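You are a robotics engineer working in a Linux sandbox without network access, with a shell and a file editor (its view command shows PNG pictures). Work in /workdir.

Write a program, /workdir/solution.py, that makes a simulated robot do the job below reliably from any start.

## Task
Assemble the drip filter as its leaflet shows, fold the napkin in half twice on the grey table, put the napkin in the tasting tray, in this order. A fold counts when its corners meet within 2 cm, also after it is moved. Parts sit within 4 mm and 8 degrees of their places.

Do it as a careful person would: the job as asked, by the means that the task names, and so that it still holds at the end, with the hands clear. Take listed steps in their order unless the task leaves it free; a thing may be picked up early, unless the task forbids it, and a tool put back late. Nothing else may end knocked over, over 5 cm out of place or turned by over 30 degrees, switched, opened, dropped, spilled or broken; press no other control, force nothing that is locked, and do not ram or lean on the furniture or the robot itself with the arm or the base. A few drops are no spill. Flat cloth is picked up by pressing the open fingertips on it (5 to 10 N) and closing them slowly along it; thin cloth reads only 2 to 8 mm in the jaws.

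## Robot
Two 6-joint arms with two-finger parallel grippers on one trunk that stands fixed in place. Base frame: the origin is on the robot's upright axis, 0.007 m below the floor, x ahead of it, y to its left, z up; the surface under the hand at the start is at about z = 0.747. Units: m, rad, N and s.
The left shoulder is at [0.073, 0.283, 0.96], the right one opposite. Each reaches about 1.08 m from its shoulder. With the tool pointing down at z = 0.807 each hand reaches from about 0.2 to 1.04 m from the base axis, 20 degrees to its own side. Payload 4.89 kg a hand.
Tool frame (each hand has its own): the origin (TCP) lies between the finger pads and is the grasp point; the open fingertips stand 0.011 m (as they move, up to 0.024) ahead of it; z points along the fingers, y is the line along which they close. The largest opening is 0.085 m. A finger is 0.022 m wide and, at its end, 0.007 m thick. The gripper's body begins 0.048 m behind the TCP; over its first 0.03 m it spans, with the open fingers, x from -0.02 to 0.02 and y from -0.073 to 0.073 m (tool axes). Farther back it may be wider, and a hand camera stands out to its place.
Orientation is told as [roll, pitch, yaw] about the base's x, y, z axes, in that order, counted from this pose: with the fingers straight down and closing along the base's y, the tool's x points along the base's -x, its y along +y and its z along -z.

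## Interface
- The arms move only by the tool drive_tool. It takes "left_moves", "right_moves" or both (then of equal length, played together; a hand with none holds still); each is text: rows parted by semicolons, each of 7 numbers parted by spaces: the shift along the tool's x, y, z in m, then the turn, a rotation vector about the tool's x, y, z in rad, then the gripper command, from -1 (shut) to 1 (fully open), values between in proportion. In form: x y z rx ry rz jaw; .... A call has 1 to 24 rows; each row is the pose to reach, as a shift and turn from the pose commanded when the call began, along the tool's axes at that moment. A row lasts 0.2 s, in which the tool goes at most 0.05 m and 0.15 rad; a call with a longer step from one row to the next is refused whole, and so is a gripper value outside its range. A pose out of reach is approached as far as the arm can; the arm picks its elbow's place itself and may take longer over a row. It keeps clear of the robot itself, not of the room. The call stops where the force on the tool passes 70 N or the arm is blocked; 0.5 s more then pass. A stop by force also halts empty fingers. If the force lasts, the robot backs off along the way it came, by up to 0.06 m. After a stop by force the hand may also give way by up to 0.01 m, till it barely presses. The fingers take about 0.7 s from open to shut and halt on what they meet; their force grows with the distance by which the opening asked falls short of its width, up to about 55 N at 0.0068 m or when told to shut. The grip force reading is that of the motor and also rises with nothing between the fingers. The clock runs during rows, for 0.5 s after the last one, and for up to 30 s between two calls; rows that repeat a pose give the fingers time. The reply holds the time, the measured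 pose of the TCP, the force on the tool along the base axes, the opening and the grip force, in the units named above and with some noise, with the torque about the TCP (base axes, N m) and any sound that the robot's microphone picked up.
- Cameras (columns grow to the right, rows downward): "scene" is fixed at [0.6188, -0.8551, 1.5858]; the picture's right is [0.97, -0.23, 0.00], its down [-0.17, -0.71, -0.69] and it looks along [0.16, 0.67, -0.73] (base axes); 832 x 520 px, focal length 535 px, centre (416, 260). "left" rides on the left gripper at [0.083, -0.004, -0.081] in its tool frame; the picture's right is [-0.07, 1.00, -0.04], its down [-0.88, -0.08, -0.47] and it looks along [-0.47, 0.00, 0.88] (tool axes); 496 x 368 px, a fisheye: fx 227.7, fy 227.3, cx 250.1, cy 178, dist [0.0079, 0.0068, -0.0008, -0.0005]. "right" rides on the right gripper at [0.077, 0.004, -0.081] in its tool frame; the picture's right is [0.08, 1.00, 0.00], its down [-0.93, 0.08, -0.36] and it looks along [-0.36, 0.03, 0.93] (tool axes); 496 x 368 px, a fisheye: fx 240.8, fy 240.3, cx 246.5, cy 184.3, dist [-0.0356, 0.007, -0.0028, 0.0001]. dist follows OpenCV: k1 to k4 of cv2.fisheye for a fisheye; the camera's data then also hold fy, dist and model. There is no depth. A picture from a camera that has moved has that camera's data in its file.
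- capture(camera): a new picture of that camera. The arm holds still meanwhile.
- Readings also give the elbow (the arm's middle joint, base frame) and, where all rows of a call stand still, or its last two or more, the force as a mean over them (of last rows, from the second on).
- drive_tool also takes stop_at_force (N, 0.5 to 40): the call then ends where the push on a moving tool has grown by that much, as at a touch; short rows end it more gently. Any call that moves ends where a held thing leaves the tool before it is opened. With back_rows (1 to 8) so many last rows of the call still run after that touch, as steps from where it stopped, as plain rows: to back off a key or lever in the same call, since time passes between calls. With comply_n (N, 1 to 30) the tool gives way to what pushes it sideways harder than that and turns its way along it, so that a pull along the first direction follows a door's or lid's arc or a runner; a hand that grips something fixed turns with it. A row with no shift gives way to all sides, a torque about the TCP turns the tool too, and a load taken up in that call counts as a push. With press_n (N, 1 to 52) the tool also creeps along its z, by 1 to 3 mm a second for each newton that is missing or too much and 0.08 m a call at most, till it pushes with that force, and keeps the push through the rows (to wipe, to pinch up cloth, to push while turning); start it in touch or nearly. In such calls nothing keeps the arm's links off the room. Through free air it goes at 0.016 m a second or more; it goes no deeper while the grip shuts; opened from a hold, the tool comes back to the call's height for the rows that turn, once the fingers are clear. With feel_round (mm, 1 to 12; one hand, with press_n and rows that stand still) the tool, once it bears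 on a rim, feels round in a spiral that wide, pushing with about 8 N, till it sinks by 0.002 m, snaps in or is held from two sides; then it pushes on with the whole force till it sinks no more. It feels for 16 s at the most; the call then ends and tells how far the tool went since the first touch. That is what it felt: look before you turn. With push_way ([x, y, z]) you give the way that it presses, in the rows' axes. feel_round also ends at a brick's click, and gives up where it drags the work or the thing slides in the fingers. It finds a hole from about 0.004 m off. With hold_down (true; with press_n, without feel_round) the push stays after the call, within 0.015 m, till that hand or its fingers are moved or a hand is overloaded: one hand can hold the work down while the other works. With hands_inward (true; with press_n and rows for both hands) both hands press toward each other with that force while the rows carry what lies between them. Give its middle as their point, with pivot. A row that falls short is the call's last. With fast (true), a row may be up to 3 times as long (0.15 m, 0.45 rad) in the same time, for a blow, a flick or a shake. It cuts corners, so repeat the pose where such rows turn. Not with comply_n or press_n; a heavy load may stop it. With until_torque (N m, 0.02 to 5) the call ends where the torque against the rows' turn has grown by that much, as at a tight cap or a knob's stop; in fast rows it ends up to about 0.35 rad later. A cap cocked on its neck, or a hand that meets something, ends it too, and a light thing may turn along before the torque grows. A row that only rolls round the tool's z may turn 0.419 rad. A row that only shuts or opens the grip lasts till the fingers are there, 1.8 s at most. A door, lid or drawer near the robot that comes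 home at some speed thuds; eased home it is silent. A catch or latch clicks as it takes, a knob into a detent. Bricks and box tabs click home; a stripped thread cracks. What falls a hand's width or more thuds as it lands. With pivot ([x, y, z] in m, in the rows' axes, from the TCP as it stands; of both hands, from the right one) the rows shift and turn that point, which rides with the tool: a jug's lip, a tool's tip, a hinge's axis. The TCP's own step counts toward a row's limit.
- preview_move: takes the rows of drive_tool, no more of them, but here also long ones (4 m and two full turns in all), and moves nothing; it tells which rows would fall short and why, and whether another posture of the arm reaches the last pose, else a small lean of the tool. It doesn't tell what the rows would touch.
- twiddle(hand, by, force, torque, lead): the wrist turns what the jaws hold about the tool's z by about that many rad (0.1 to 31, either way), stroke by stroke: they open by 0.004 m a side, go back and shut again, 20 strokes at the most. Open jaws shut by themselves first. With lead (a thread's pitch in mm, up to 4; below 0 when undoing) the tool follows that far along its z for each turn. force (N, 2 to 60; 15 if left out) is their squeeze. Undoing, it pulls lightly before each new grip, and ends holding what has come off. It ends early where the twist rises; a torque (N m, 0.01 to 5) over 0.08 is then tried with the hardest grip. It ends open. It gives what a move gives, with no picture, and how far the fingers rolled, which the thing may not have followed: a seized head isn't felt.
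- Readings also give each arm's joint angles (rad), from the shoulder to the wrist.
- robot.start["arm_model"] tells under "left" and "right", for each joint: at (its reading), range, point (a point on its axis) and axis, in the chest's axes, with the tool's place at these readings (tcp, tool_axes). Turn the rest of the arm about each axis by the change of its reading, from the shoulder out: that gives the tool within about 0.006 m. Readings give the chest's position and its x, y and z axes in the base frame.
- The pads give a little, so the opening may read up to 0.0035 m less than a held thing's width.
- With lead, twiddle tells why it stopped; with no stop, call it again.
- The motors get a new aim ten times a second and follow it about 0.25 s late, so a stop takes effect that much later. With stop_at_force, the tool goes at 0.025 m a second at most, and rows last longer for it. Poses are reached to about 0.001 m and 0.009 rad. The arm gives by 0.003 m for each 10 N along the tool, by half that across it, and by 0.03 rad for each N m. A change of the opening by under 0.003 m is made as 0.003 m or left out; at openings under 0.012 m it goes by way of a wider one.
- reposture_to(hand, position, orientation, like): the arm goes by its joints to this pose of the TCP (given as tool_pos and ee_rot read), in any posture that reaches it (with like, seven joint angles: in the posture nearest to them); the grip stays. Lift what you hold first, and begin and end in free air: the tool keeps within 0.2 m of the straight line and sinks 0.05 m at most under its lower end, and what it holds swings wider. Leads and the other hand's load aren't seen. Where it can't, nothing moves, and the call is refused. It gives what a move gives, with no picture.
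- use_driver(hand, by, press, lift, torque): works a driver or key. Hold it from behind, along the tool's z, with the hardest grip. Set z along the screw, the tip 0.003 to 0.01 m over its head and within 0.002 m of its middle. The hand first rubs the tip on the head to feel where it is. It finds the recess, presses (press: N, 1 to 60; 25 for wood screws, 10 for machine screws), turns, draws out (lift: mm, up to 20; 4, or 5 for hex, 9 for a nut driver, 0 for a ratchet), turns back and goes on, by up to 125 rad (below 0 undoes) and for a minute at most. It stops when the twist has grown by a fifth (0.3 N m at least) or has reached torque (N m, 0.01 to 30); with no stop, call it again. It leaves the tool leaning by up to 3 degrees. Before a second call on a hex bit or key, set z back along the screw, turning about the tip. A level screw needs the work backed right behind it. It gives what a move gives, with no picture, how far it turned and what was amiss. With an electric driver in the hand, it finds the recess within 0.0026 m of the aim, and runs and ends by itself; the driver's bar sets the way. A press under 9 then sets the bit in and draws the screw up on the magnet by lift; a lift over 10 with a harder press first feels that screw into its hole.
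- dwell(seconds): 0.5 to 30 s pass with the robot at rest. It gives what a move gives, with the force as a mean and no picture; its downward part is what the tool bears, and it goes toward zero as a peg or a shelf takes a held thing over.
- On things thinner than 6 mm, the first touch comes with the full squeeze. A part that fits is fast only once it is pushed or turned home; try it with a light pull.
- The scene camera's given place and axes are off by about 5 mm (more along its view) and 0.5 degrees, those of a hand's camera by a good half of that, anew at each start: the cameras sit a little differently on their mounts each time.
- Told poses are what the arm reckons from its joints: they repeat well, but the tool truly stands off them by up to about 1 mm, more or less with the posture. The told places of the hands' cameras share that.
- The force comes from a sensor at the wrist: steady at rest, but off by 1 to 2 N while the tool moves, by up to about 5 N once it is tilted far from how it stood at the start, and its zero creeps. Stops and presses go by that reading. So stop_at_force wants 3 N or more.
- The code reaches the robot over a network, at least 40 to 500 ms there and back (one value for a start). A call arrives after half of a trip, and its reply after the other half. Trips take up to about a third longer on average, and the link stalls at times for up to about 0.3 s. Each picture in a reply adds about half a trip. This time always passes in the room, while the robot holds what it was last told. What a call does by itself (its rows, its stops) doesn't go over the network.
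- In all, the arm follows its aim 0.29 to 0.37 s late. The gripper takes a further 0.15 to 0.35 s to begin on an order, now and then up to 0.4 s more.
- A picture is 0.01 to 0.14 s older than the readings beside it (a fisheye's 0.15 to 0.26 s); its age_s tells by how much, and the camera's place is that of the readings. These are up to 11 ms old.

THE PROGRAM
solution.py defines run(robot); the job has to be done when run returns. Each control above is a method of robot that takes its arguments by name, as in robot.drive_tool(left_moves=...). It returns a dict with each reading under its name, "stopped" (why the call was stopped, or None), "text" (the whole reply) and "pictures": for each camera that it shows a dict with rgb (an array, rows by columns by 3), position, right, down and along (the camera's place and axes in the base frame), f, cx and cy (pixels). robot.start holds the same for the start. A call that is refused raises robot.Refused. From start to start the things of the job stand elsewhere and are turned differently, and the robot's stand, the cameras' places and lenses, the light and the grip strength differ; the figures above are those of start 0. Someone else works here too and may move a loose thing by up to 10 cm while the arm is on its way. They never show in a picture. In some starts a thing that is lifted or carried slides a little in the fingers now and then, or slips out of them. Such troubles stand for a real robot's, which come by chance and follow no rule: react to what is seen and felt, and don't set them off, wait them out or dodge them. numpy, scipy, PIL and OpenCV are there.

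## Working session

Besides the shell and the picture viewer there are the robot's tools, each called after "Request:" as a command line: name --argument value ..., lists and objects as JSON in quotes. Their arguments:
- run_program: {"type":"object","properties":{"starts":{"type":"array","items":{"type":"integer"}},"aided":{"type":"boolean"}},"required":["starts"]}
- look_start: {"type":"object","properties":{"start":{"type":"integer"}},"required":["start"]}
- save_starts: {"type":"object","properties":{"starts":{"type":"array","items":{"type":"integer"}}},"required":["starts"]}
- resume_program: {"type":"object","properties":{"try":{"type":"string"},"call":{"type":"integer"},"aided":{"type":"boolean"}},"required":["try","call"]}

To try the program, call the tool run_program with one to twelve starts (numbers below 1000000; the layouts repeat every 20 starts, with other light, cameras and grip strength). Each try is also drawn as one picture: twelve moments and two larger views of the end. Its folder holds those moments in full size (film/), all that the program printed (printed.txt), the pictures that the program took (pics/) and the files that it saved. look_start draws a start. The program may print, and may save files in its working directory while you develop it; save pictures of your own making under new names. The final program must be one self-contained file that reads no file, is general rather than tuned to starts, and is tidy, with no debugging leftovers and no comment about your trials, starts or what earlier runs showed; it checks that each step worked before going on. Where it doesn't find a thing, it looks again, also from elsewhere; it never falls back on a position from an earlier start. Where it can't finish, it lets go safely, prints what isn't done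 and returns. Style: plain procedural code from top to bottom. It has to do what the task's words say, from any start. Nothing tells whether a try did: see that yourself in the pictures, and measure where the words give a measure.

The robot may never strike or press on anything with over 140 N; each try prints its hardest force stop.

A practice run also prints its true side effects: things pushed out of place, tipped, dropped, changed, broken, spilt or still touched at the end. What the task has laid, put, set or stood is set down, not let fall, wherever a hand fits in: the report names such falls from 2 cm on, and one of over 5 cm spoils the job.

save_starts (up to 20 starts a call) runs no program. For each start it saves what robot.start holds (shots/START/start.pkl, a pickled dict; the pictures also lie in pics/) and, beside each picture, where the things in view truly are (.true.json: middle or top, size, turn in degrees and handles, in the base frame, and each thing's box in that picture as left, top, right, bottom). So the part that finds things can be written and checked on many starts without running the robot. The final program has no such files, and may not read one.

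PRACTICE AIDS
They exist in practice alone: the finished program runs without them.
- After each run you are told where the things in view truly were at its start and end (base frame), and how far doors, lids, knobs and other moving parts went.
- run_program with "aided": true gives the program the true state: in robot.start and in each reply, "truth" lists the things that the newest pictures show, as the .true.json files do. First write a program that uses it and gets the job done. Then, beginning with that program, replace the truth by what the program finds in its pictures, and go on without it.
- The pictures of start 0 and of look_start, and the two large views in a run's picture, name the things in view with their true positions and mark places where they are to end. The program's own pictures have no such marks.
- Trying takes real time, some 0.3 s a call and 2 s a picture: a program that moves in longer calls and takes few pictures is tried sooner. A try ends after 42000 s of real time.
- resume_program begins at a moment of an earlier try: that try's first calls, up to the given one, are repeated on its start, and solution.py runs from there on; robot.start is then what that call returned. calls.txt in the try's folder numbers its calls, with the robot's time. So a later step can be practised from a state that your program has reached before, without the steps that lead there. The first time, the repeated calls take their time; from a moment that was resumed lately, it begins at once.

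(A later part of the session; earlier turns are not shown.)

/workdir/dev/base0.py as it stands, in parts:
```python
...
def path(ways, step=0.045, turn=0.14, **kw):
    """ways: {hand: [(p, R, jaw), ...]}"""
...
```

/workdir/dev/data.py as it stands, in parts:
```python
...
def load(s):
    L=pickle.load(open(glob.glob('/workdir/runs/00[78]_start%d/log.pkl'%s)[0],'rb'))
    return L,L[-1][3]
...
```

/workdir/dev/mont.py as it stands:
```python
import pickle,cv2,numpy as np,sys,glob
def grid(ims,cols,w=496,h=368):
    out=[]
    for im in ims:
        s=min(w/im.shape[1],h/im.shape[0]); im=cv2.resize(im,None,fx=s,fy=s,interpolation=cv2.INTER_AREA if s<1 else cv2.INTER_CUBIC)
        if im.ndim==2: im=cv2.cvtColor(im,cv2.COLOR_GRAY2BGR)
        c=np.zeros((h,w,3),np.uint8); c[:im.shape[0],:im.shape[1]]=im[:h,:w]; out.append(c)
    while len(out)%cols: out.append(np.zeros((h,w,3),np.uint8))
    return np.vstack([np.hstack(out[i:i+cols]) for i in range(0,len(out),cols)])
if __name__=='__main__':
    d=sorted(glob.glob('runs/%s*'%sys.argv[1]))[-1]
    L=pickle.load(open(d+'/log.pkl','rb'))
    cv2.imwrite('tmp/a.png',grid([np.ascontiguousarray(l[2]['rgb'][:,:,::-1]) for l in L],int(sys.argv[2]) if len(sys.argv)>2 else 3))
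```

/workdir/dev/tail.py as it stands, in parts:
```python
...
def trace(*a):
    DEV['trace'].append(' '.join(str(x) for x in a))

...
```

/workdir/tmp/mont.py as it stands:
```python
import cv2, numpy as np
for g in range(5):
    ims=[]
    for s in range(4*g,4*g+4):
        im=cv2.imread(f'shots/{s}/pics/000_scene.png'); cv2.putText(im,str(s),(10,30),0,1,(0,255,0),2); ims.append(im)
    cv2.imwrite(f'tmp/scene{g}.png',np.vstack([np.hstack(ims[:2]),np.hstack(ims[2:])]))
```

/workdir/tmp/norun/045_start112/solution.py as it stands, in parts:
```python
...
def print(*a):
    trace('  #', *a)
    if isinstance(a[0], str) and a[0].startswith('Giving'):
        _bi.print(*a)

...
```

```bash
cd /workdir && cat src/47_fold.py
```

```text
# ---------------------------------------------------------------- folding the napkin

# A pinch from above gathers the cloth and lifts only its top layer. So to fold and carry the napkin,
# an edge is slid out over the table's front and gripped by its faces, one finger above the other.
GRIP_LANE = -0.36
GRIP_LINE = -0.002  # the fingertips' x in that grip
GRIP_TILT = 1.0
OVERHANGS = (0.019, 0.023, 0.026)  # by the number of folds; any more would hang straight down
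SLACK = 0.98  # the hands carry an edge a little closer together than they gripped it
INSET = 0.02  # how far from its ends an edge is gripped for a fold


def tilted(axes, tilt, turn=0.0):
    """These axes tilted by so much from straight down toward the table's back, and then turned."""
    return Rotation.from_euler("yz", [-tilt, turn]).as_matrix() @ axes


def edge_hold(hand, aside, splay=0.0):
    """How a hand holds an edge this far left of its middle, with the fingers turned by the splay."""
    return aside, tilted(tilted(attitude(-SIDE[hand] * np.pi / 2), GRIP_TILT, splay), -GRIP_TILT)


def lower_finger_at(point, axes, gap):
    """The pose in which the lower finger's pad ends at this point."""
    return point - axes[:, 2] * tips_ahead(gap) + axes[:, 1] * np.sign(axes[2, 1]) * gap / 2, axes, gap


def edge_turn(edge):
    """How far an edge, given by its left and right end, is turned from along the table's front."""
    return wrap(bearing(edge[1] - edge[0]) + np.pi / 2)


def corner_touches(edge):
    """Where the hands press on the two corners at this edge."""
    turn = edge_turn(edge)
    return {hand: (*(end + 0.054 * heading(turn - 0.73 * SIDE[hand])), turn, 0.02) for hand, end in zip(HANDS, edge)}


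def close_look(hand, xy):
    """A picture with the hand's camera close above this place."""
    fly(hand, pull_into_reach(hand, at(xy + (0.08, 0), 0.08), attitude(0)), attitude(0), WIDE_OPEN)
    return look(hand)


def slide_out_by_corners(edge, side, overhang):
    """Slide the limp, open napkin's edge out over the table's front, a hand on each corner. Tells its length, or None."""
    if not all(can_press(*touch) for touch in corner_touches(edge).items()):
        return None
    right, left = (napkin_view(close_look(hand, end), end - 0.13, end + 0.13, 0.001) for hand, end in zip(HANDS[::-1], edge[::-1]))
    ends, width, straight = near_edge(left, right)
    if not straight or width < side - 0.01 or length(ends - edge).max() > 0.025:
        return None
    slide(corner_touches(ends), corner_touches(np.array([(-overhang, GRIP_LANE + way * width / 2) for way in (1, -1)])))
    return width


def slide_edge(edge, x, behind):
    """Slide the folded napkin, pressed this far behind an edge, till that edge lies along the table's front at this x."""
    turn = edge_turn(edge)
    place, axes, _ = pressing(*(edge.mean(0) + behind * heading(turn)), 0, WIDE_OPEN)
    start = pull_into_reach("right", place, axes)
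    end = (x + behind, GRIP_LANE, 0) + turned(start - place, -turn)
    slide(dict(right=(*start[:2], 0, WIDE_OPEN)), dict(right=(*end[:2], -1.06 * turn, WIDE_OPEN)))


def slide_out(edge, behind, overhang):
    """Slide the folded napkin's edge near to the table's front and, after a close look, out over it. Tells its length, or None."""
    slide_edge(edge, 0.02, behind)
    sheet = napkin_view(view_from("right", (0.07, GRIP_LANE), 0.14, 0.0), (-0.01, -0.65), (0.2, -0.1), 0.001)
    ends, width, _ = near_edge(sheet, sheet, "vertex")
    if abs(width - length(edge[1] - edge[0])) > 0.025 or length(ends.mean(0) - (0.02, GRIP_LANE)) > 0.05:
        return None
    slide_edge(ends, -overhang, 0.06)
    return width


def grip_line(axes):
    """How near to the table's front the middle of the lower fingertip may come."""
    return GRIP_LINE - 0.011 * abs(tilted(axes, GRIP_TILT)[0, 0])


def grip_edge(hold, overhang):
    """Come up under the overhanging edge, shut the fingers on it and lift. Tells whether it is held."""
    def poses(stages):
        return {hand: [lower_finger_at((grip_line(axes) + x, GRIP_LANE + aside, z), tilted(axes, GRIP_TILT), gap)
                       for x, z, gap in stages] for hand, (aside, axes) in hold.items()}

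    below = -overhang - 0.007
    for hand, (pose,) in poses([(below, 0.05, 0.06)]).items():
        fly(hand, *pose)
    travel(poses([(below, below, 0.06)]), step=0.03)
    travel(poses([(0, below, 0.06), (0, 0.002, 0.05)]), step=0.008)
    travel(poses([(0, 0.003, gap) for gap in np.linspace(0.045, 0, 10)]))
    print("shut", [finger_gap(hand) for hand in hold])  #dev
    if not all(map(has_cloth, hold)):
        for hand in hold: snap("shut %.4f" % finger_gap(hand), hand, True, True)  #dev
        travel(poses([(0, 0.003, 0.015), (0, 0.003, 0.03), (below, 0.003, 0.03)]), step=0.01)
        return False
    travel({hand: [cloth_pose(hand, np.array([x, GRIP_LANE + SLACK * aside, z]), tilted(axes, tilt))
                   for x, z, tilt in ((0.01, 0.05, 0.95), (0.06, 0.19, 0.45))] for hand, (aside, axes) in hold.items()}, step=0.028)
    return True


def lay_flat(hold, hanging):
    return carry_edge(hold, [((0.04, LANE, 0.33),)]) & drape(hold, hanging)


def trailing_edge(hold, width, hanging, folds, leeway):
    """Drape the held napkin and tell where the held edge has to go; if the free end isn't neat, lay the napkin flat again."""
    if lay_flat(hold, hanging) and carry_edge(hold, [((0.23, LANE, 0.12),), ((0.16, LANE, 0.11),)], step=0.02):
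        sheets = [napkin_view(look(hand), (-0.02, -0.68), (0.2, -0.15), 0.001) for hand in HANDS]
        ends, seen_width, straight = near_edge(*sheets, "vertex" if folds else "tip")
        if straight and max(abs(seen_width - width), 0.7 * np.ptp(ends[:, 0])) < leeway:
            # In the second fold all four corners come to lie at the right end, so that end counts more.
            return ends + folds * np.array([-0.004, 0.001 + 0.35 * (width - seen_width)])
        lay_flat(hold, hanging)
    return None


def lay_edge_on(ends, hold, overhang):
    """Lay the held edge onto these corners and draw the lower fingers out from under it."""
    turn = edge_turn(ends)
    travel({hand: [cloth_pose(hand, at(ends.mean(0), z) + turned((overhang + grip_line(axes) + short, aside, 0), turn),
                              tilted(axes, tilt, turn))
                   for short, z, tilt in ((0.095, 0.1, 0.5), (0.025, 0.05, 0.9), (0.005, 0.02, 0.9), (0.005, 0.008, 0.9))]
            for hand, (aside, axes) in hold.items()}, step=0.012)
    travel({hand: [lower_finger_at(fingertips(hand) + at(-back * heading(turn), back / 10), tool_pose(hand)[1], gap)
                   for back, gap in ((0, 0.008), (0, 0.016), (0, 0.025), (overhang + 0.015, 0.025))] for hand in hold}, step=0.01)


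def top_layer_falls_short(corner, outward, leeway):
    """Whether the top layer ends farther than the leeway inside a side of this corner; its edge shows as a line of shade."""
    park("left")
    picture = close_look("right", corner)
    sheet = napkin_view(picture, corner - 0.1, corner + 0.1, 0.001)
    if sheet["area"] < 0.003:
        return True
    fit = square_corner(sheet, outward)
    grid = level_grid((0, 0), (0.043, 0.043), 0.0005, 0.007)
    grid[..., :2] = fit["vertex"] + grid[..., :2] @ fit["ways"]
    shade = sample(picture["log"][..., 0], project(picture, grid))
    shade = blur(shade, 1.2) - blur(shade, 5)
    slopes = [maximum_filter1d(abs(cv2.blur(np.gradient(view, axis=0), (10, 1))), 7, 0) for view in (shade, shade.T)]
    print("shade", *[np.round(2000 * np.median(s[16:76:4, 44:], 1)).astype(int) for s in slopes])  #dev
    return np.median(np.array(slopes)[:, int(leeway / 0.0005):76, 44:], 2).max(initial=0) > 0.014


def fold_over(width, folds, side, leeway):
    """Lift the napkin by its overhanging edge, lay its other end on the table and the edge onto that.

    Tells how many neat folds it then has.
    """
    overhang, aside = OVERHANGS[folds], width / 2 - INSET
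    hold = dict(right=edge_hold("right", -aside), left=edge_hold("left", aside, -0.3 * (aside < 0.1)))
    slack = {hand: (SLACK * aside, axes) for hand, (aside, axes) in hold.items()}
    ends = trailing_edge(slack, width, side - overhang + 0.035, folds, leeway) if grip_edge(hold, overhang) else None
    if ends is None:
        drop_cloth(hold)
        return folds
    lay_edge_on(ends, slack, overhang)
    drop_cloth(hold)
    for end, outward in zip(ends[folds:], (0.75 * np.pi, -0.75 * np.pi)[folds:]):
        if top_layer_falls_short(end, outward, 0.016 + 0.004 * world["refolds"]):
            world["refolds"] += 1
            return 0
    return folds + 1


def put_in_tray(corners):
    """Carry the folded napkin by its open edge and lay it in the tray. Tells whether it lies there, still folded."""
    hand, overhang, aside = "right", OVERHANGS[2], -0.032
    look_for_tray()
    middle, yaw, size = world["tray"]
    if not slide_out(corners[:2], 0.065, overhang):
        return False
    if grip_edge({hand: edge_hold(hand, aside)}, overhang) and has_cloth(hand):
        home = GRIP_LINE + overhang + 0.006 - length(corners[2] - corners[1]) / 2
        stages = ((size / 2 + 0.02, 0.2, 0.5), (size / 2 + 0.02, 0.15, 0.5), (0.03, 0.07, 0.75),
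                  (home + 0.005, 0.04, 0.75), (home, 0.016, 0.75))
        travel({hand: [cloth_pose(hand, at(middle, z) + turned((ahead, aside, 0), yaw), tilted(attitude(np.pi / 2), tilt, yaw))
                       for ahead, z, tilt in stages]}, step=0.02)
    place, axes = tool_pose(hand)
    move(hand, place + 0.008 * UP, gap=0.022)
    move(hand, place + 0.01 * UP - 0.07 * axes[:, 2], step=0.01)
    sheet, side = napkin_view(look_for_tray()), 0.975 * length(corners - np.roll(corners, 1, 0)).mean()
    corners = rectangle(sheet, side, side) if sheet["area"] > 0.004 else None
    return corners is not None and tray_margin(corners).min() > 0.004


def serve_napkin():
    """Lay the napkin open, fold it twice and put it in the tray; whenever it isn't as neat as it should be, begin anew."""
    world["things"].pop("napkin", None)
    folds = side = tries = 0
    for _ in range(45):
        sheet = see_napkin()
        corners = rectangle(sheet, side / 2, side / folds) if folds else None
        if corners is None or tray_margin(corners).max() > 0:
            edge, side, straight = near_edge(sheet, sheet)
            flat = straight and sheet["area"] > 0.062
            whole = flat and side > (by_stripes := side_length(sheet, edge)) - 0.02
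            if whole and tries < 5 and (width := slide_out_by_corners(edge, by_stripes, OVERHANGS[0])):
                folds, tries = fold_over(width, 0, side, 0.007 + 0.003 * tries), tries + 1
            else:
                turn_over = whole and plan_pair(sheet, square_corner(sheet, 0.75 * np.pi), square_corner(sheet, -0.75 * np.pi))[1]
                lay_out(sheet, turn_over or choose_corners(sheet, sideways=flat and not whole))
                folds = tries = 0
        elif folds == 1:
            if width := slide_out(corners[:2], side / 2, OVERHANGS[1]):
                folds = fold_over(width, 1, side, 0.02)
        elif put_in_tray(corners):
            return
    need(False, "the napkin won't lie neatly")
```

```bash
cd /workdir && md5sum solution.py && python3 - <<'E'
import glob,re,json
d='runs/046_start210'
L=[l.split() for l in open(d+'/calls.txt')]
pics=sorted(glob.glob(d+'/pics/*.png'),key=lambda f:int(f.split('/')[-1].split('_')[0]))[3:]
t=0;k=0;line=''
for l in L:
    dt=float(l[1])-t;t=float(l[1])
    if l[3]=='capture':
        line+=' [%s:%s]\n'%(l[0],pics[k].split('/')[-1][:-4]) if len(line.split('\n')[-1])>100 else ' [%s:%s]'%(l[0],pics[k].split('/')[-1][:-4]);k+=1
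    else: line+=' %.1f'%dt
print(line)
E
```

```text
40d2b24473050b294c69f573210ed8e9  solution.py
 1.9 [2:002_left] [3:003_right] 3.2 3.1 1.2 1.5 4.2 2.2 1.7 2.5 2.3 1.9 4.9 4.4 [16:021_right] 3.9 [18:024_right] 4.2 [20:026_right]
 4.0 [22:029_right] 4.6 4.2 3.3 3.1 [27:036_left] 2.8 [29:038_left] 4.2 [31:041_left] 3.6 [33:043_left] 15.5 3.1 [36:047_left]
 1.2 1.1 4.5 1.7 1.7 1.4 2.3 1.1 2.5 1.1 1.7 1.7 1.1 [50:065_left] 2.2 [52:067_left] 1.9 1.3 3.2 1.1 1.8 1.5 [59:076_left]
 1.5 3.3 1.1 2.7 1.1 2.3 1.6 1.7 [68:086_left] 3.6 [70:089_left] 1.2 1.1 4.8 1.7 1.7 1.3 4.3 [78:098_left] 1.2 2.5 1.2 1.7 1.9 1.1 [85:106_left]
 4.6 5.4 [88:110_right] 1.8 1.1 3.0 1.2 1.5 1.7 [95:118_right] 1.5 2.9 1.3 2.6 1.1 1.9 1.3 1.9 [104:128_right] 5.5 5.8 [107:132_left]
 2.0 1.3 3.0 1.1 2.7 1.1 [114:140_left] 1.5 2.1 1.2 2.5 1.3 1.7 [121:148_left] 2.3 [123:150_left] 2.1 1.2 3.2 1.1 1.5 6.0 [130:158_left]
 1.4 3.6 [133:161_left] 1.3 2.6 1.2 1.5 1.5 1.7 [140:169_left] 3.3 [142:171_left] 1.2 1.1 4.5 1.7 1.5 1.3 3.3 [150:180_left]
 1.2 2.8 1.1 1.7 1.9 1.1 [157:188_left] 3.0 [159:190_left] 1.8 1.1 3.1 1.8 1.4 1.4 4.1 [167:199_left] 1.3 3.5 2.7 1.2 1.1 1.5 1.7 2.4 5.3 [177:210_left]
 3.7 3.5 [180:214_left] 1.8 1.1 3.4 1.9 1.5 1.3 3.8 [188:222_left] 1.2 2.6 1.1 2.7 1.7 1.7 [195:230_left] 4.3 4.3 [198:233_right]
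 7.4 4.6 [201:237_right] 1.5 1.0 2.1 13.7 1.7 4.1 4.6 [209:246_left] 1.4 1.1 1.9 1.7 1.7 4.3 1.3 1.8 1.1 1.3 9.5 1.3 5.3 5.6 1.1 1.3 3.1 3.5 1.3 2.9 1.9 4.6 3.9 3.6 4.0 [235:275_right]
 7.8 4.1 [238:278_right] 1.4 1.1 1.9 1.4 8.7 1.7 3.5 3.3 [247:288_left] 1.5 1.0 2.0 9.9 1.7 4.5 4.6 4.3 1.0 2.4 3.1 3.1 1.2 1.9 1.9 5.3 4.2 3.9 [266:309_right]
 7.5 4.5 [269:312_right] 1.5 1.1 1.7 1.4 9.1 2.5 5.1 [277:321_left] 1.4 1.1 1.9 22.9 1.7 4.8 1.1 3.3 3.5 3.1 1.1 1.9 2.0 3.3 3.3 3.3 3.3 [295:341_right]
 8.3 [297:343_right] 1.4 1.1 1.7 1.6 1.3 3.9 1.8 1.7 1.1 1.8 1.4 1.4 5.2 1.4 1.1 2.0 1.9 5.1 [316:363_right] 6.5 3.3 [319:366_right]
 1.4 1.1 2.0 8.7 2.4 3.4 3.3 [327:375_left] 1.5 1.1 2.1 23.9 1.7 4.3 1.1 2.5 3.1 3.1 1.1 1.9 1.9 3.5 3.5 3.4 3.3 [345:394_right]
 6.5 3.3 [348:397_right] 1.3 1.1 1.7 1.4 1.4 7.7 1.8 3.6 4.0 [358:408_left] 1.4 1.1 2.1 8.1 1.6 4.5 1.1 2.3 3.1 3.1 1.1 2.1 2.0 3.7 3.5 3.5 3.3 [376:427_right]
 8.5 [378:429_right] 1.3 1.1 2.1 9.2 1.8 3.5 3.5 [386:437_left] 1.4 1.1 2.2 9.5 1.7 1.8 1.1 2.1 22.9 2.0 4.3 1.1 4.1 3.3 3.1 1.2 1.9 1.9 5.1 3.6 3.4 [408:461_right]
 8.5 4.1 [411:464_right] 1.4 1.1 2.1 8.3 1.8 4.7 4.1 [419:472_left] 1.4 1.1 2.1 17.9 1.7 3.7 3.7 1.1 2.6 3.1 3.1 1.2 1.9 1.9 3.6 3.5 3.3 3.2 [438:492_right]
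 3.2 [440:495_right] 5.5 [442:497_left] 2.6 3.2 2.3 3.1 5.3 1.3 5.5 4.7 1.5 2.5 2.9 2.9 2.3 3.1 3.4 3.1 [459:514_left]
 [460:515_right] 2.2 3.1 3.3 1.2 1.8 2.0 3.5 3.4 3.3 3.3 [471:527_right] 3.2 [473:529_right] 5.4 [475:531_left] 3.0 3.0 1.9 3.1 3.8 1.2 4.7 5.4 1.5 2.5 3.0 2.9 2.3 3.1 3.1 3.2 [492:549_left]
 [493:550_right] 2.2 3.1 3.1 1.1 1.9 1.9 3.5 3.5 3.3 3.9 [504:561_right] 3.5 [506:563_right] 5.4 [508:565_left] 2.7 3.0 1.9 3.2 3.9 1.3 5.4 4.7 1.5 3.2 2.9 3.0 2.3 3.2 3.4 3.4 [525:583_left]
 [526:584_right] 4.6 2.3 1.1 2.1 1.9 3.6 3.3 3.5 3.3 [536:594_right] 3.6 [538:596_right] 3.2 [540:598_right] 3.3 2.8 5.8 1.3 4.9 [546:605_right]
 2.1 2.9 2.6 1.3 5.0 4.4 3.5 1.5 2.5 2.9 2.9 2.3 3.1 3.3 3.1 [562:621_left] [563:622_right] 4.8 2.3 1.1 2.3 1.9 3.8 3.5 4.7 [572:632_right]
 2.9 [574:634_right] 4.1 [576:636_right] 4.9 3.0 2.9 1.3 1.7 [582:642_right] 2.0 2.8 2.7 1.3 4.9 1.6 2.9 2.9 2.9 3.9 3.9 3.9 1.9 2.5 5.3 [598:658_right]
 3.5
```

View /workdir/runs/046_start210/film.png

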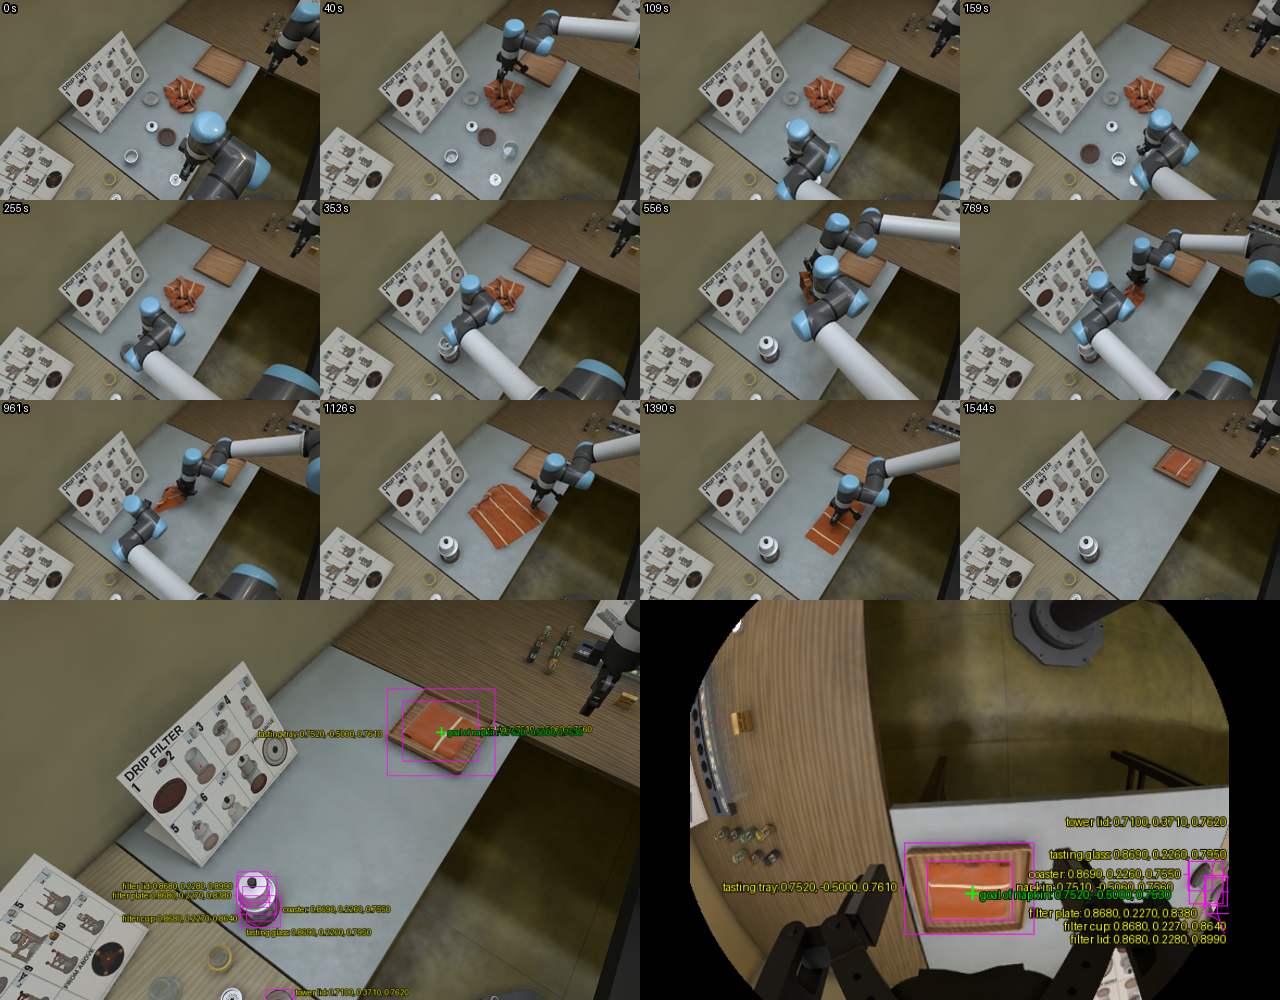

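```bash
cd /workdir && cat > dev/pics.py <<'E'
import cv2,numpy as np,glob,sys,json
sys.path.insert(0,'dev')
from mont import grid
d,cols,ids=sys.argv[1],int(sys.argv[2]),list(map(int,sys.argv[3:]))
ims=[]
for i in ids:
    f=glob.glob('runs/%s/pics/%03d_*.png'%(d,i))[0]
    j=json.load(open(f[:-3]+'json')); print(i,np.round(j['position'],3),np.round(j['along'],2),np.round(j['right'],2))
    im=cv2.imread(f); cv2.putText(im,str(i),(10,30),0,1,(0,255,255),2); ims.append(im)
cv2.imwrite('tmp/a.png',grid(ims,cols))
E
python3 dev/pics.py 046_start210 3 233 237 246 341 343 363; grep -h "force on the tool passed\|passed 70\|blocked" runs/04[0-8]*/trace.txt | cut -c1-60 | head -30; grep -ho "stopped.*" runs/04[0-8]*/trace.txt | sed 's/row [0-9]*//; s/[0-9.]* N/X N/' | cut -c1-110 | sort | uniq -c | sort -rn | head -20
```

```text
233 [ 0.646 -0.138  1.193] [ 0.36 -0.07 -0.93] [ 0.15  0.99 -0.02]
237 [ 0.977 -0.235  0.932] [-0.51 -0.17 -0.85] [ 0.32 -0.95  0.  ]
246 [ 0.643 -0.266  0.897] [ 0.82 -0.11 -0.56] [ 0.07  0.99 -0.09]
341 [ 0.648 -0.139  1.194] [ 0.35 -0.07 -0.93] [ 0.15  0.99 -0.02]
343 [ 0.826 -0.258  0.947] [ 0.15  0.33 -0.93] [-0.93  0.36 -0.02]
363 [ 0.645 -0.138  1.193] [ 0.35 -0.07 -0.93] [ 0.15  0.99 -0.02]
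282 572s drop_cloth<lay_out<wrapped L [ 0.2536 -0.3176  0.04
223 526s glide<fly<park L [ 0.0008 -0.2146  0.3212] g0.0264 
  # Giving up: the left arm was held up: stopped in row 7 (l
382 984s lift_corners<lay_out<wrapped L [ 0.0399 -0.3485  0.
272 700s carry_edge<lift_corners<lay_out L [ 0.0668 -0.4941 
273 701s carry_edge<lift_corners<lay_out L [ 0.0668 -0.4942 
   1765 stopped in  (left hand): the force on the tool changed by as much as was asked; the commanded pose now lies on
   1377 stopped in  (right hand): the force on the tool changed by as much as was asked; the commanded pose now lies o
     52 stopped in  (left hand): the held thing left the tool; the commanded pose is now the measured one
     33 stopped in  (right hand): the held thing left the tool; the commanded pose is now the measured one
      3 stopped in  (left hand): the force on the tool passed its limit at X N (the readings are from after the stop);
      2 stopped in  (left hand): the arm was blocked (arm near the other arm); the commanded pose is now the measured 
      1 stopped in  (left hand): the arm was blocked; the commanded pose is now the measured one
```

View /workdir/tmp/a.png

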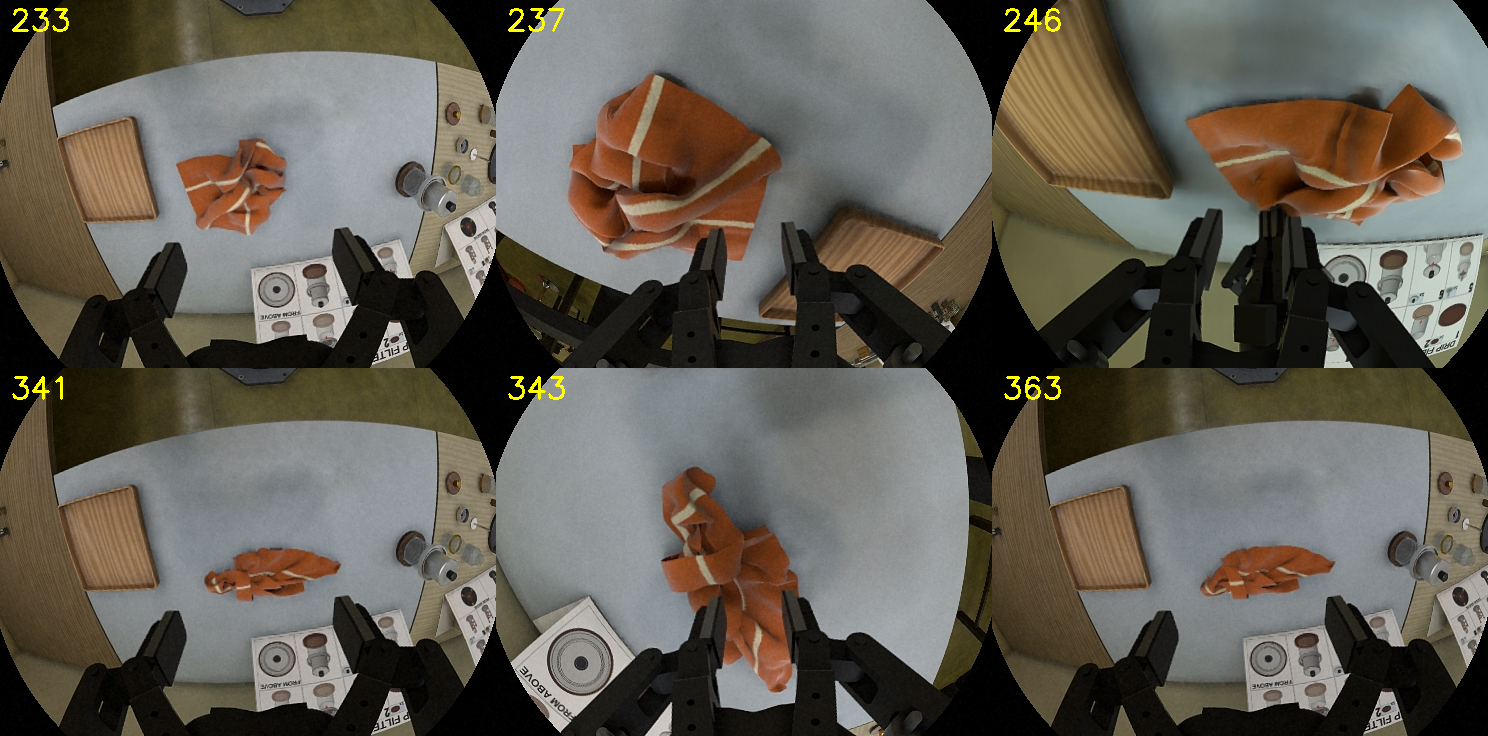

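```bash
cd /workdir && cat > solution.py <<'E'
def run(robot):
    s = robot.start
    print(s["stopped"], s["right_tool_pos"], s["right_ee_rot"], s["right_wrist_force"], s["right_finger_gap"], s["left_tool_pos"], s["left_wrist_force"], s["left_finger_gap"])
    robot.capture(camera="scene")
    robot.capture(camera="right")
E
cp solution.py dev/peek.py
```

```text
(no output)
```

Request:
resume_program --try "046_start210" --call 303

```text
start 210: the program ran to its end; ended at 712 s after 2 calls; force stops 1, the hardest at 100 N; side effects: napkin is still touched; picture: runs/049_start210/film.png
truly, at the start (base frame, m): coaster middle [0.771, 0.063, 0.755], turned -40.0 degrees; tasting glass middle [0.64, 0.079, 0.789], turned -64.0 degrees; filter plate middle [0.96, -0.074, 0.757], turned -54.0 degrees; filter cup middle [0.844, 0.242, 0.774], turned 42.0 degrees; filter press middle [0.634, 0.21, 0.769], turned -128.0 degrees; filter lid middle [0.863, 0.057, 0.762], turned 76.0 degrees; napkin middle [0.824, -0.182, 0.765], its own corners [[0.791, -0.15, 0.748], [0.853, -0.09, 0.748], [0.942, -0.176, 0.748], [0.756, -0.311, 0.748]], 32% lying open; grey table top [0.914, -0.171, 0.748], turned -92.0 degrees; tasting tray top [0.752, -0.5, 0.753], turned -92.0 degrees; tower lid middle [0.71, 0.371, 0.762], turned -121.0 degrees; drip spreader middle [0.795, 0.416, 0.757], turned -55.0 degrees; tasting tray middle [0.752, -0.5, 0.761], turned -92.0 degrees; coffee cylinder middle [0.865, 0.368, 0.775], turned -53.0 degrees; water vessel middle [0.71, 0.529, 0.783], turned -112.0 degrees
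truly, at the end (base frame, m): coaster middle [0.869, 0.226, 0.755], turned -49.0 degrees; tasting glass middle [0.869, 0.226, 0.795], turned -47.0 degrees; filter plate middle [0.868, 0.227, 0.838], turned -67.0 degrees; filter cup middle [0.868, 0.227, 0.864], turned 40.0 degrees; filter press middle [0.869, 0.228, 0.861], turned -122.0 degrees; filter lid middle [0.868, 0.228, 0.899], turned 87.0 degrees; napkin middle [0.877, -0.145, 0.759], its own corners [[0.886, 0.036, 0.755], [0.893, -0.058, 0.75], [0.864, -0.24, 0.756], [0.818, -0.172, 0.748]], 21% lying open; grey table top [0.914, -0.171, 0.748], turned -92.0 degrees; tasting tray top [0.752, -0.5, 0.753], turned -92.0 degrees; tasting tray middle [0.752, -0.5, 0.761], turned -92.0 degrees; drip filter leaflet middle [1.15, 0.017, 0.881], turned -89.0 degrees; water vessel middle [0.71, 0.529, 0.783], turned -112.0 degrees; knurled dome nut middle [0.65, 0.682, 0.759], turned -88.0 degrees; tower lid middle [0.71, 0.371, 0.762], turned -121.0 degrees; knurled dome nut middle [0.71, 0.623, 0.759], turned -106.0 degrees; tower pillar middle [0.697, 0.709, 0.779], turned -73.0 degrees
None [0.8535, -0.1873, 0.7753] [-0.009, -0.009, 1.309] [2.0, -0.7, 7.5] 0.0 [0.4612, 0.4831, 1.0603] [0.1, 0.3, -0.1] 0.0839
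```

```bash
cd /workdir && cp dev/final_046.py solution.py
```

```text
(no output)
```

```bash
cd /workdir && cp dev/peek.py solution.py
```

```text
(no output)
```

Request:
resume_program --try "046_start210" --call 220

```text
start 210: the program ran to its end; ended at 457 s after 2 calls; force stops 0; side effects: napkin is still touched; picture: runs/050_start210/film.png
truly, at the start (base frame, m): coaster middle [0.771, 0.063, 0.755], turned -40.0 degrees; tasting glass middle [0.64, 0.079, 0.789], turned -64.0 degrees; filter plate middle [0.96, -0.074, 0.757], turned -54.0 degrees; filter cup middle [0.844, 0.242, 0.774], turned 42.0 degrees; filter press middle [0.634, 0.21, 0.769], turned -128.0 degrees; filter lid middle [0.863, 0.057, 0.762], turned 76.0 degrees; napkin middle [0.824, -0.182, 0.765], its own corners [[0.791, -0.15, 0.748], [0.853, -0.09, 0.748], [0.942, -0.176, 0.748], [0.756, -0.311, 0.748]], 32% lying open; grey table top [0.914, -0.171, 0.748], turned -92.0 degrees; tasting tray top [0.752, -0.5, 0.753], turned -92.0 degrees; tower lid middle [0.71, 0.371, 0.762], turned -121.0 degrees; drip spreader middle [0.795, 0.416, 0.757], turned -55.0 degrees; tasting tray middle [0.752, -0.5, 0.761], turned -92.0 degrees; coffee cylinder middle [0.865, 0.368, 0.775], turned -53.0 degrees; water vessel middle [0.71, 0.529, 0.783], turned -112.0 degrees
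truly, at the end (base frame, m): coaster middle [0.869, 0.226, 0.755], turned -49.0 degrees; tasting glass middle [0.869, 0.226, 0.795], turned -47.0 degrees; filter plate middle [0.868, 0.227, 0.838], turned -67.0 degrees; filter cup middle [0.868, 0.227, 0.864], turned 40.0 degrees; filter press middle [0.869, 0.228, 0.861], turned -122.0 degrees; filter lid middle [0.868, 0.228, 0.899], turned 87.0 degrees; napkin middle [0.827, -0.191, 0.763], its own corners [[0.791, -0.149, 0.748], [0.854, -0.09, 0.748], [0.958, -0.146, 0.755], [0.777, -0.332, 0.748]], 36% lying open; grey table top [0.914, -0.171, 0.748], turned -92.0 degrees; tasting tray top [0.752, -0.5, 0.753], turned -92.0 degrees; tasting tray middle [0.752, -0.5, 0.761], turned -92.0 degrees; drip filter leaflet middle [1.15, 0.017, 0.881], turned -89.0 degrees
None [0.8935, -0.2689, 0.7895] [-0.003, -0.201, -2.698] [-0.5, -0.3, -0.4] 0.002 [0.7651, -0.3014, 0.7749] [0.3, 1.1, 11.4] 0.0008
```

```bash
cd /workdir && cp dev/final_046.py solution.py
```

```text
(no output)
```

```bash
cd /workdir && cp dev/peek.py solution.py
```

```text
(no output)
```

Request:
resume_program --try "046_start210" --call 225

```text
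start 210: the program ran to its end; ended at 472 s after 2 calls; force stops 1, the hardest at 100 N; side effects: napkin is still touched; picture: runs/051_start210/film.png
truly, at the start (base frame, m): coaster middle [0.771, 0.063, 0.755], turned -40.0 degrees; tasting glass middle [0.64, 0.079, 0.789], turned -64.0 degrees; filter plate middle [0.96, -0.074, 0.757], turned -54.0 degrees; filter cup middle [0.844, 0.242, 0.774], turned 42.0 degrees; filter press middle [0.634, 0.21, 0.769], turned -128.0 degrees; filter lid middle [0.863, 0.057, 0.762], turned 76.0 degrees; napkin middle [0.824, -0.182, 0.765], its own corners [[0.791, -0.15, 0.748], [0.853, -0.09, 0.748], [0.942, -0.176, 0.748], [0.756, -0.311, 0.748]], 32% lying open; grey table top [0.914, -0.171, 0.748], turned -92.0 degrees; tasting tray top [0.752, -0.5, 0.753], turned -92.0 degrees; tower lid middle [0.71, 0.371, 0.762], turned -121.0 degrees; drip spreader middle [0.795, 0.416, 0.757], turned -55.0 degrees; tasting tray middle [0.752, -0.5, 0.761], turned -92.0 degrees; coffee cylinder middle [0.865, 0.368, 0.775], turned -53.0 degrees; water vessel middle [0.71, 0.529, 0.783], turned -112.0 degrees
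truly, at the end (base frame, m): coaster middle [0.869, 0.226, 0.755], turned -49.0 degrees; tasting glass middle [0.869, 0.226, 0.795], turned -47.0 degrees; filter plate middle [0.868, 0.227, 0.838], turned -67.0 degrees; filter cup middle [0.868, 0.227, 0.864], turned 40.0 degrees; filter lid middle [0.868, 0.228, 0.899], turned 87.0 degrees; napkin middle [0.624, -0.092, 0.979], its own corners [[0.627, -0.114, 0.83], [0.636, -0.031, 0.809], [0.618, -0.057, 1.076], [0.589, -0.064, 1.059]], 8% lying open; grey table top [0.914, -0.171, 0.748], turned -92.0 degrees; tasting tray top [0.752, -0.5, 0.753], turned -92.0 degrees
stopped in row 1 (left hand): the force on the tool changed by as much as was asked; the commanded pose now lies on the row's line, as far along as the tool got [0.6146, -0.1395, 1.1081] [-0.066, -0.375, 1.712] [-0.6, 5.8, -0.1] 0.002 [0.6098, -0.062, 1.1052] [-0.1, -3.4, 0.2] 0.0012
```

```bash
cd /workdir && cp dev/final_046.py solution.py
```

```text
(no output)
```

```bash
cd /workdir
python3 dev/pics.py 046_start208 3 156 182 202 159 205 172; python3 - <<'E'
import pickle,glob,numpy as np,re
L=pickle.load(open('runs/048_start208/log.pkl','rb'))
for i,l in enumerate(L):
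    if 'plate' in l['where']: print(i,l['where'],np.round(l['pic']['position'],4),l['world']['scale'],l['world']['origin'])
import json
for i in (156,182,202): print(json.load(open('runs/046_start208/pics/%d_left.json'%i))['position'])
# all rim pinches of plates: touch height, closed gap, seat heights
for d in sorted(glob.glob('runs/04[0-58]_*')):
    try: T=open(d+'/trace.txt').read().split('\n')
    except: continue
    s=pickle.load(open(d+'/marks.pkl','rb')).get('assemble0',(0,{'scale':0}))[1]['scale']
    out=''
    for i,l in enumerate(T):
        m=re.search(r'(feel_down<take:plate|work_fingers<take:plate|work_fingers<let_go:plate).*\[ *\S+ +\S+ +(\S+) *\] g(\S+) F(\[.*?\])',l)
        if m:
            k=m.group(1)
            if k[0]=='f': out+=' |touch %.1f'%(1000*float(m.group(2)))
            elif 'take' in k: out+=' gap %.1f'%(1000*float(m.group(3)))
            else: out+=' rel F'+m.group(4)
        if '# plate seen' in l: out+=' seen '+l.split()[3]
        if out and not 'cup' in out and re.search('# (HIGH|put)',l) and any('plate' in x for x in T[i-12:i+12] if 'let_go' in x or 'take' in x) and not any('let_go:' in x and 'plate' not in x for x in T[i:i+3]): out+=' '+l.strip()[2:]
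        if 'left the tool' in l and 'plate' in l: out+=' SLIP'
    if re.search(r'gap [0-9]\.',out): print(d[5:],'%.3f'%s,out[:330])
E
```

```text
156 [0.712 0.112 0.849] [ 0.43 -0.21 -0.88] [ 0.42  0.91 -0.01]
182 [0.811 0.24  0.931] [ 0.47 -0.11 -0.88] [ 0.21  0.98 -0.01]
202 [0.734 0.063 0.849] [ 0.44 -0.19 -0.88] [ 0.36  0.93 -0.02]
159 [0.811 0.245 0.951] [ 0.47 -0.1  -0.88] [ 0.2   0.98 -0.01]
205 [0.789 0.171 0.951] [ 0.47 -0.1  -0.88] [ 0.2   0.98 -0.01]
172 [0.81  0.244 0.962] [ 0.47 -0.11 -0.88] [ 0.21  0.98 -0.01]
18 bring:plate<stack:plate<assemble<wrapped<attempt [0.692  0.0763 0.8781] 1.0470000000000002 [0.58722934 0.27020877 0.73131972]
19 take:plate<bring:plate<stack<assemble<wrapped [0.7114 0.1128 0.849 ] 1.0470000000000002 [0.58722934 0.27020877 0.73131972]
20 bring:plate<stack:plate<assemble<wrapped<attempt [0.8126 0.2419 0.9513] 1.0470000000000002 [0.58722934 0.27020877 0.73131972]
21 bring:plate<stack:plate<assemble<wrapped<attempt [0.8129 0.2438 0.9599] 1.0470000000000002 [0.58722934 0.27020877 0.73131972]
[0.7123, 0.1124, 0.8494]
[0.8107, 0.2396, 0.9307]
[0.734, 0.063, 0.8493]
040_start51 1.044  seen 0.7 |touch 37.7 gap 4.0 HIGH 0.3 rel F[0.8, -0.1, 0.9] seen 0.7
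040_start57 1.051  seen 1.0 |touch 38.4 gap 4.9 HIGH 0.5 rel F[-0.9, 0.2, 0.2] seen 0.1
040_start59 1.079  seen 0.5 |touch 37.7 gap 4.7 put -0.4 rel F[-0.4, -0.4, 0.5] seen 1.0 seen 0.5 |touch 37.7 gap 5.0 HIGH -0.5 rel F[0.4, 0.5, -0.8] seen 2.2
040_start62 1.042  seen 1.5 |touch 37.8 gap 4.4 HIGH 0.1 rel F[-0.1, 0.0, 0.4] seen 0.4
040_start70 1.051  seen 1.5 |touch 38.7 gap 4.7 put -0.1 rel F[0.0, -0.1, 0.5] seen 3.4 seen 0.5 |touch 37.7 gap 4.0 HIGH 0.6 rel F[-0.3, 0.8, 0.4] seen 1.2
041_start59 1.079  seen 0.8 |touch 37.7 gap 4.7 put -0.6 rel F[0.3, -0.5, -0.4] seen 0.6 seen 0.1 |touch 37.7 gap 4.0 HIGH 0.3 rel F[-0.6, 0.0, -0.2] seen 0.3
041_start62 1.045  seen 1.3 |touch 37.7 gap 5.2 HIGH -0.1 rel F[0.2, -0.4, 0.5] seen 0.2
041_start71 1.048  seen 0.3 |touch 37.6 gap 4.4 HIGH -0.2 rel F[0.3, 0.0, 0.6] seen 0.3
041_start74 1.039  seen 0.5 |touch 38.0 gap 4.7 HIGH 0.6 rel F[-0.1, 1.8, -0.2] seen 0.4
041_start77 1.054  seen 0.3 |touch 37.8 gap 4.3 HIGH 0.0 rel F[-0.1, 0.3, 0.2] seen 0.3
041_start79 1.076  seen 0.1 |touch 38.0 gap 4.7 put -0.6 rel F[-0.3, 0.6, 0.3] seen 0.7 seen 0.4 |touch 37.9 gap 3.9 HIGH 0.5 rel F[-0.4, 0.0, 0.6] seen 0.2
042_start77 1.054  seen 0.3 |touch 37.7 gap 4.9 HIGH 0.2 rel F[-0.2, -0.2, 0.5] seen 0.7
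042_start81 1.071  seen 0.3 |touch 38.6 gap 5.7 HIGH 0.6 rel F[-1.1, 0.4, 0.8] seen 1.6
042_start82 1.044  seen 0.3 |touch 39.0 |touch 39.0 gap 4.4 HIGH 0.3 rel F[0.2, 0.5, -0.2] seen 0.5
042_start85 1.047  seen 0.6 |touch 37.1 gap 4.4 HIGH -0.1 rel F[-0.3, 0.2, -0.1] seen 2.7
043_start88 1.051  seen 0.6 |touch 37.5 gap 4.4 SLIP rel F[-0.2, -0.6, -0.5] seen 14.2 seen 4.7 |touch 41.5 |touch 41.5 rel F[0.2, -0.6, -0.1] seen 6.8 |touch 41.3 |touch 41.3 rel F[0.1, -0.3, -0.1] seen 5.0 |touch 41.4 |touch 41.4 rel F[-0.6, -0.5, -0.4] seen 5.0 |touch 41.5 |touch 41.5 rel F[-0.1, -0.5, -0.1] seen 6.9 |touch 41.4 |touch 41.4 re
043_start89 1.065  seen 0.9 |touch 37.6 gap 5.6 HIGH 0.4 rel F[0.0, -0.4, 1.6] seen 0.7
043_start90 1.047  seen 1.3 |touch 38.6 gap 4.0 SLIP rel F[0.1, 2.0, 0.0] seen 14.6 seen 14.3 |touch 38.4 gap 3.6 HIGH 0.8 rel F[-0.4, 0.1, 1.0] seen 0.5
043_start91 1.051  seen 0.5 |touch 37.6 gap 4.2 HIGH -0.5 rel F[-1.0, 0.0, 0.5] seen 1.2
043_start94 1.034  seen 0.6 |touch 39.0 |touch 39.0 gap 4.3 HIGH 0.6 rel F[0.0, -0.9, 1.4] seen 0.3
043_start97 1.050  seen 0.2 |touch 37.8 gap 5.5 HIGH 0.7 rel F[0.1, 0.2, 0.6] seen 0.6
044_start101 1.073  seen 0.2 |touch 38.1 gap 4.1 HIGH 0.6 rel F[0.3, -0.6, -0.3] seen 0.2
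044_start102 1.044  seen 0.6 |touch 36.9 gap 4.3 HIGH -0.4 rel F[0.5, 0.4, 0.8] seen 0.2
044_start105 1.046  seen 0.1 |touch 37.5 gap 4.8 SLIP rel F[-0.4, -0.8, -0.4] seen 11.7 seen 0.6 |touch 37.4 gap 5.3 HIGH -0.1 rel F[0.0, -0.2, -0.2] seen 0.6
044_start106 1.027  seen 1.0 |touch 37.5 gap 5.2 HIGH 0.0 rel F[-0.4, 0.2, -0.2] seen 1.0
044_start108 1.050  seen 0.5 |touch 37.4 gap 4.0 HIGH -0.7 rel F[-0.3, -0.1, -0.1] seen 2.0
044_start109 1.069  seen 0.4 |touch 37.7 gap 3.6 HIGH -0.1 rel F[-0.3, 0.4, 0.1] seen 1.2
044_start110 1.052  seen 2.0 |touch 36.5 gap 4.5 rel F[-0.6, 0.0, 0.3] seen 1.5 |touch 36.7 gap 4.5 rel F[-0.8, -0.1, 0.5] seen 1.9 |touch 36.6 gap 4.5 rel F[-0.7, 0.2, -0.1] seen 2.0 |touch 38.5 gap 4.8 put -0.0 rel F[-0.3, -0.4, -0.2] seen 6.0 seen 2.0 |touch 38.3 gap 5.3 SLIP rel F[0.2, 0.2, 0.2] seen 9.5 seen 1.5 |touch 38.2 gap 4.5 SLIP rel F
044_start111 1.049  seen 1.1 |touch 37.8 gap 4.8 SLIP rel F[0.9, -0.2, 0.1] seen 0.8 seen 0.4 |touch 37.4 gap 5.6 HIGH 0.2 rel F[0.5, -0.5, 0.6] seen 0.4
045_start117 1.054  seen 0.8 |touch 38.5 gap 5.3 HIGH 0.4 rel F[-0.4, -0.1, 0.5] seen 0.4
045_start119 1.078  seen 0.4 |touch 38.7 gap 4.0 put -0.9 rel F[-0.1, -0.1, 0.3] seen 1.0 seen 0.1 |touch 38.6 gap 5.5 HIGH 0.3 rel F[0.3, 0.1, 0.2] seen 0.1
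045_start121 1.073  seen 0.1 |touch 37.8 gap 4.8 HIGH 0.4 rel F[-0.1, 0.1, 0.1] seen 0.4
045_start122 1.042  seen 0.4 |touch 36.9 gap 4.4 HIGH 0.2 rel F[0.0, -1.4, -0.7] seen 0.7
048_start208 1.047  seen 0.3 |touch 36.9 gap 3.8 HIGH -0.0 rel F[-0.2, 0.2, 0.7] seen 1.3
048_start210 1.051  seen 0.5 |touch 39.0 gap 2.0 put -0.2 rel F[-0.1, -1.0, 0.4] seen 5.1 seen 0.4 |touch 37.5 gap 3.9 SLIP rel F[0.2, 0.2, 0.4] seen 13.7 seen 0.7 |touch 37.6 gap 3.9 HIGH 0.3 rel F[0.1, 0.3, 0.7] seen 0.8
```

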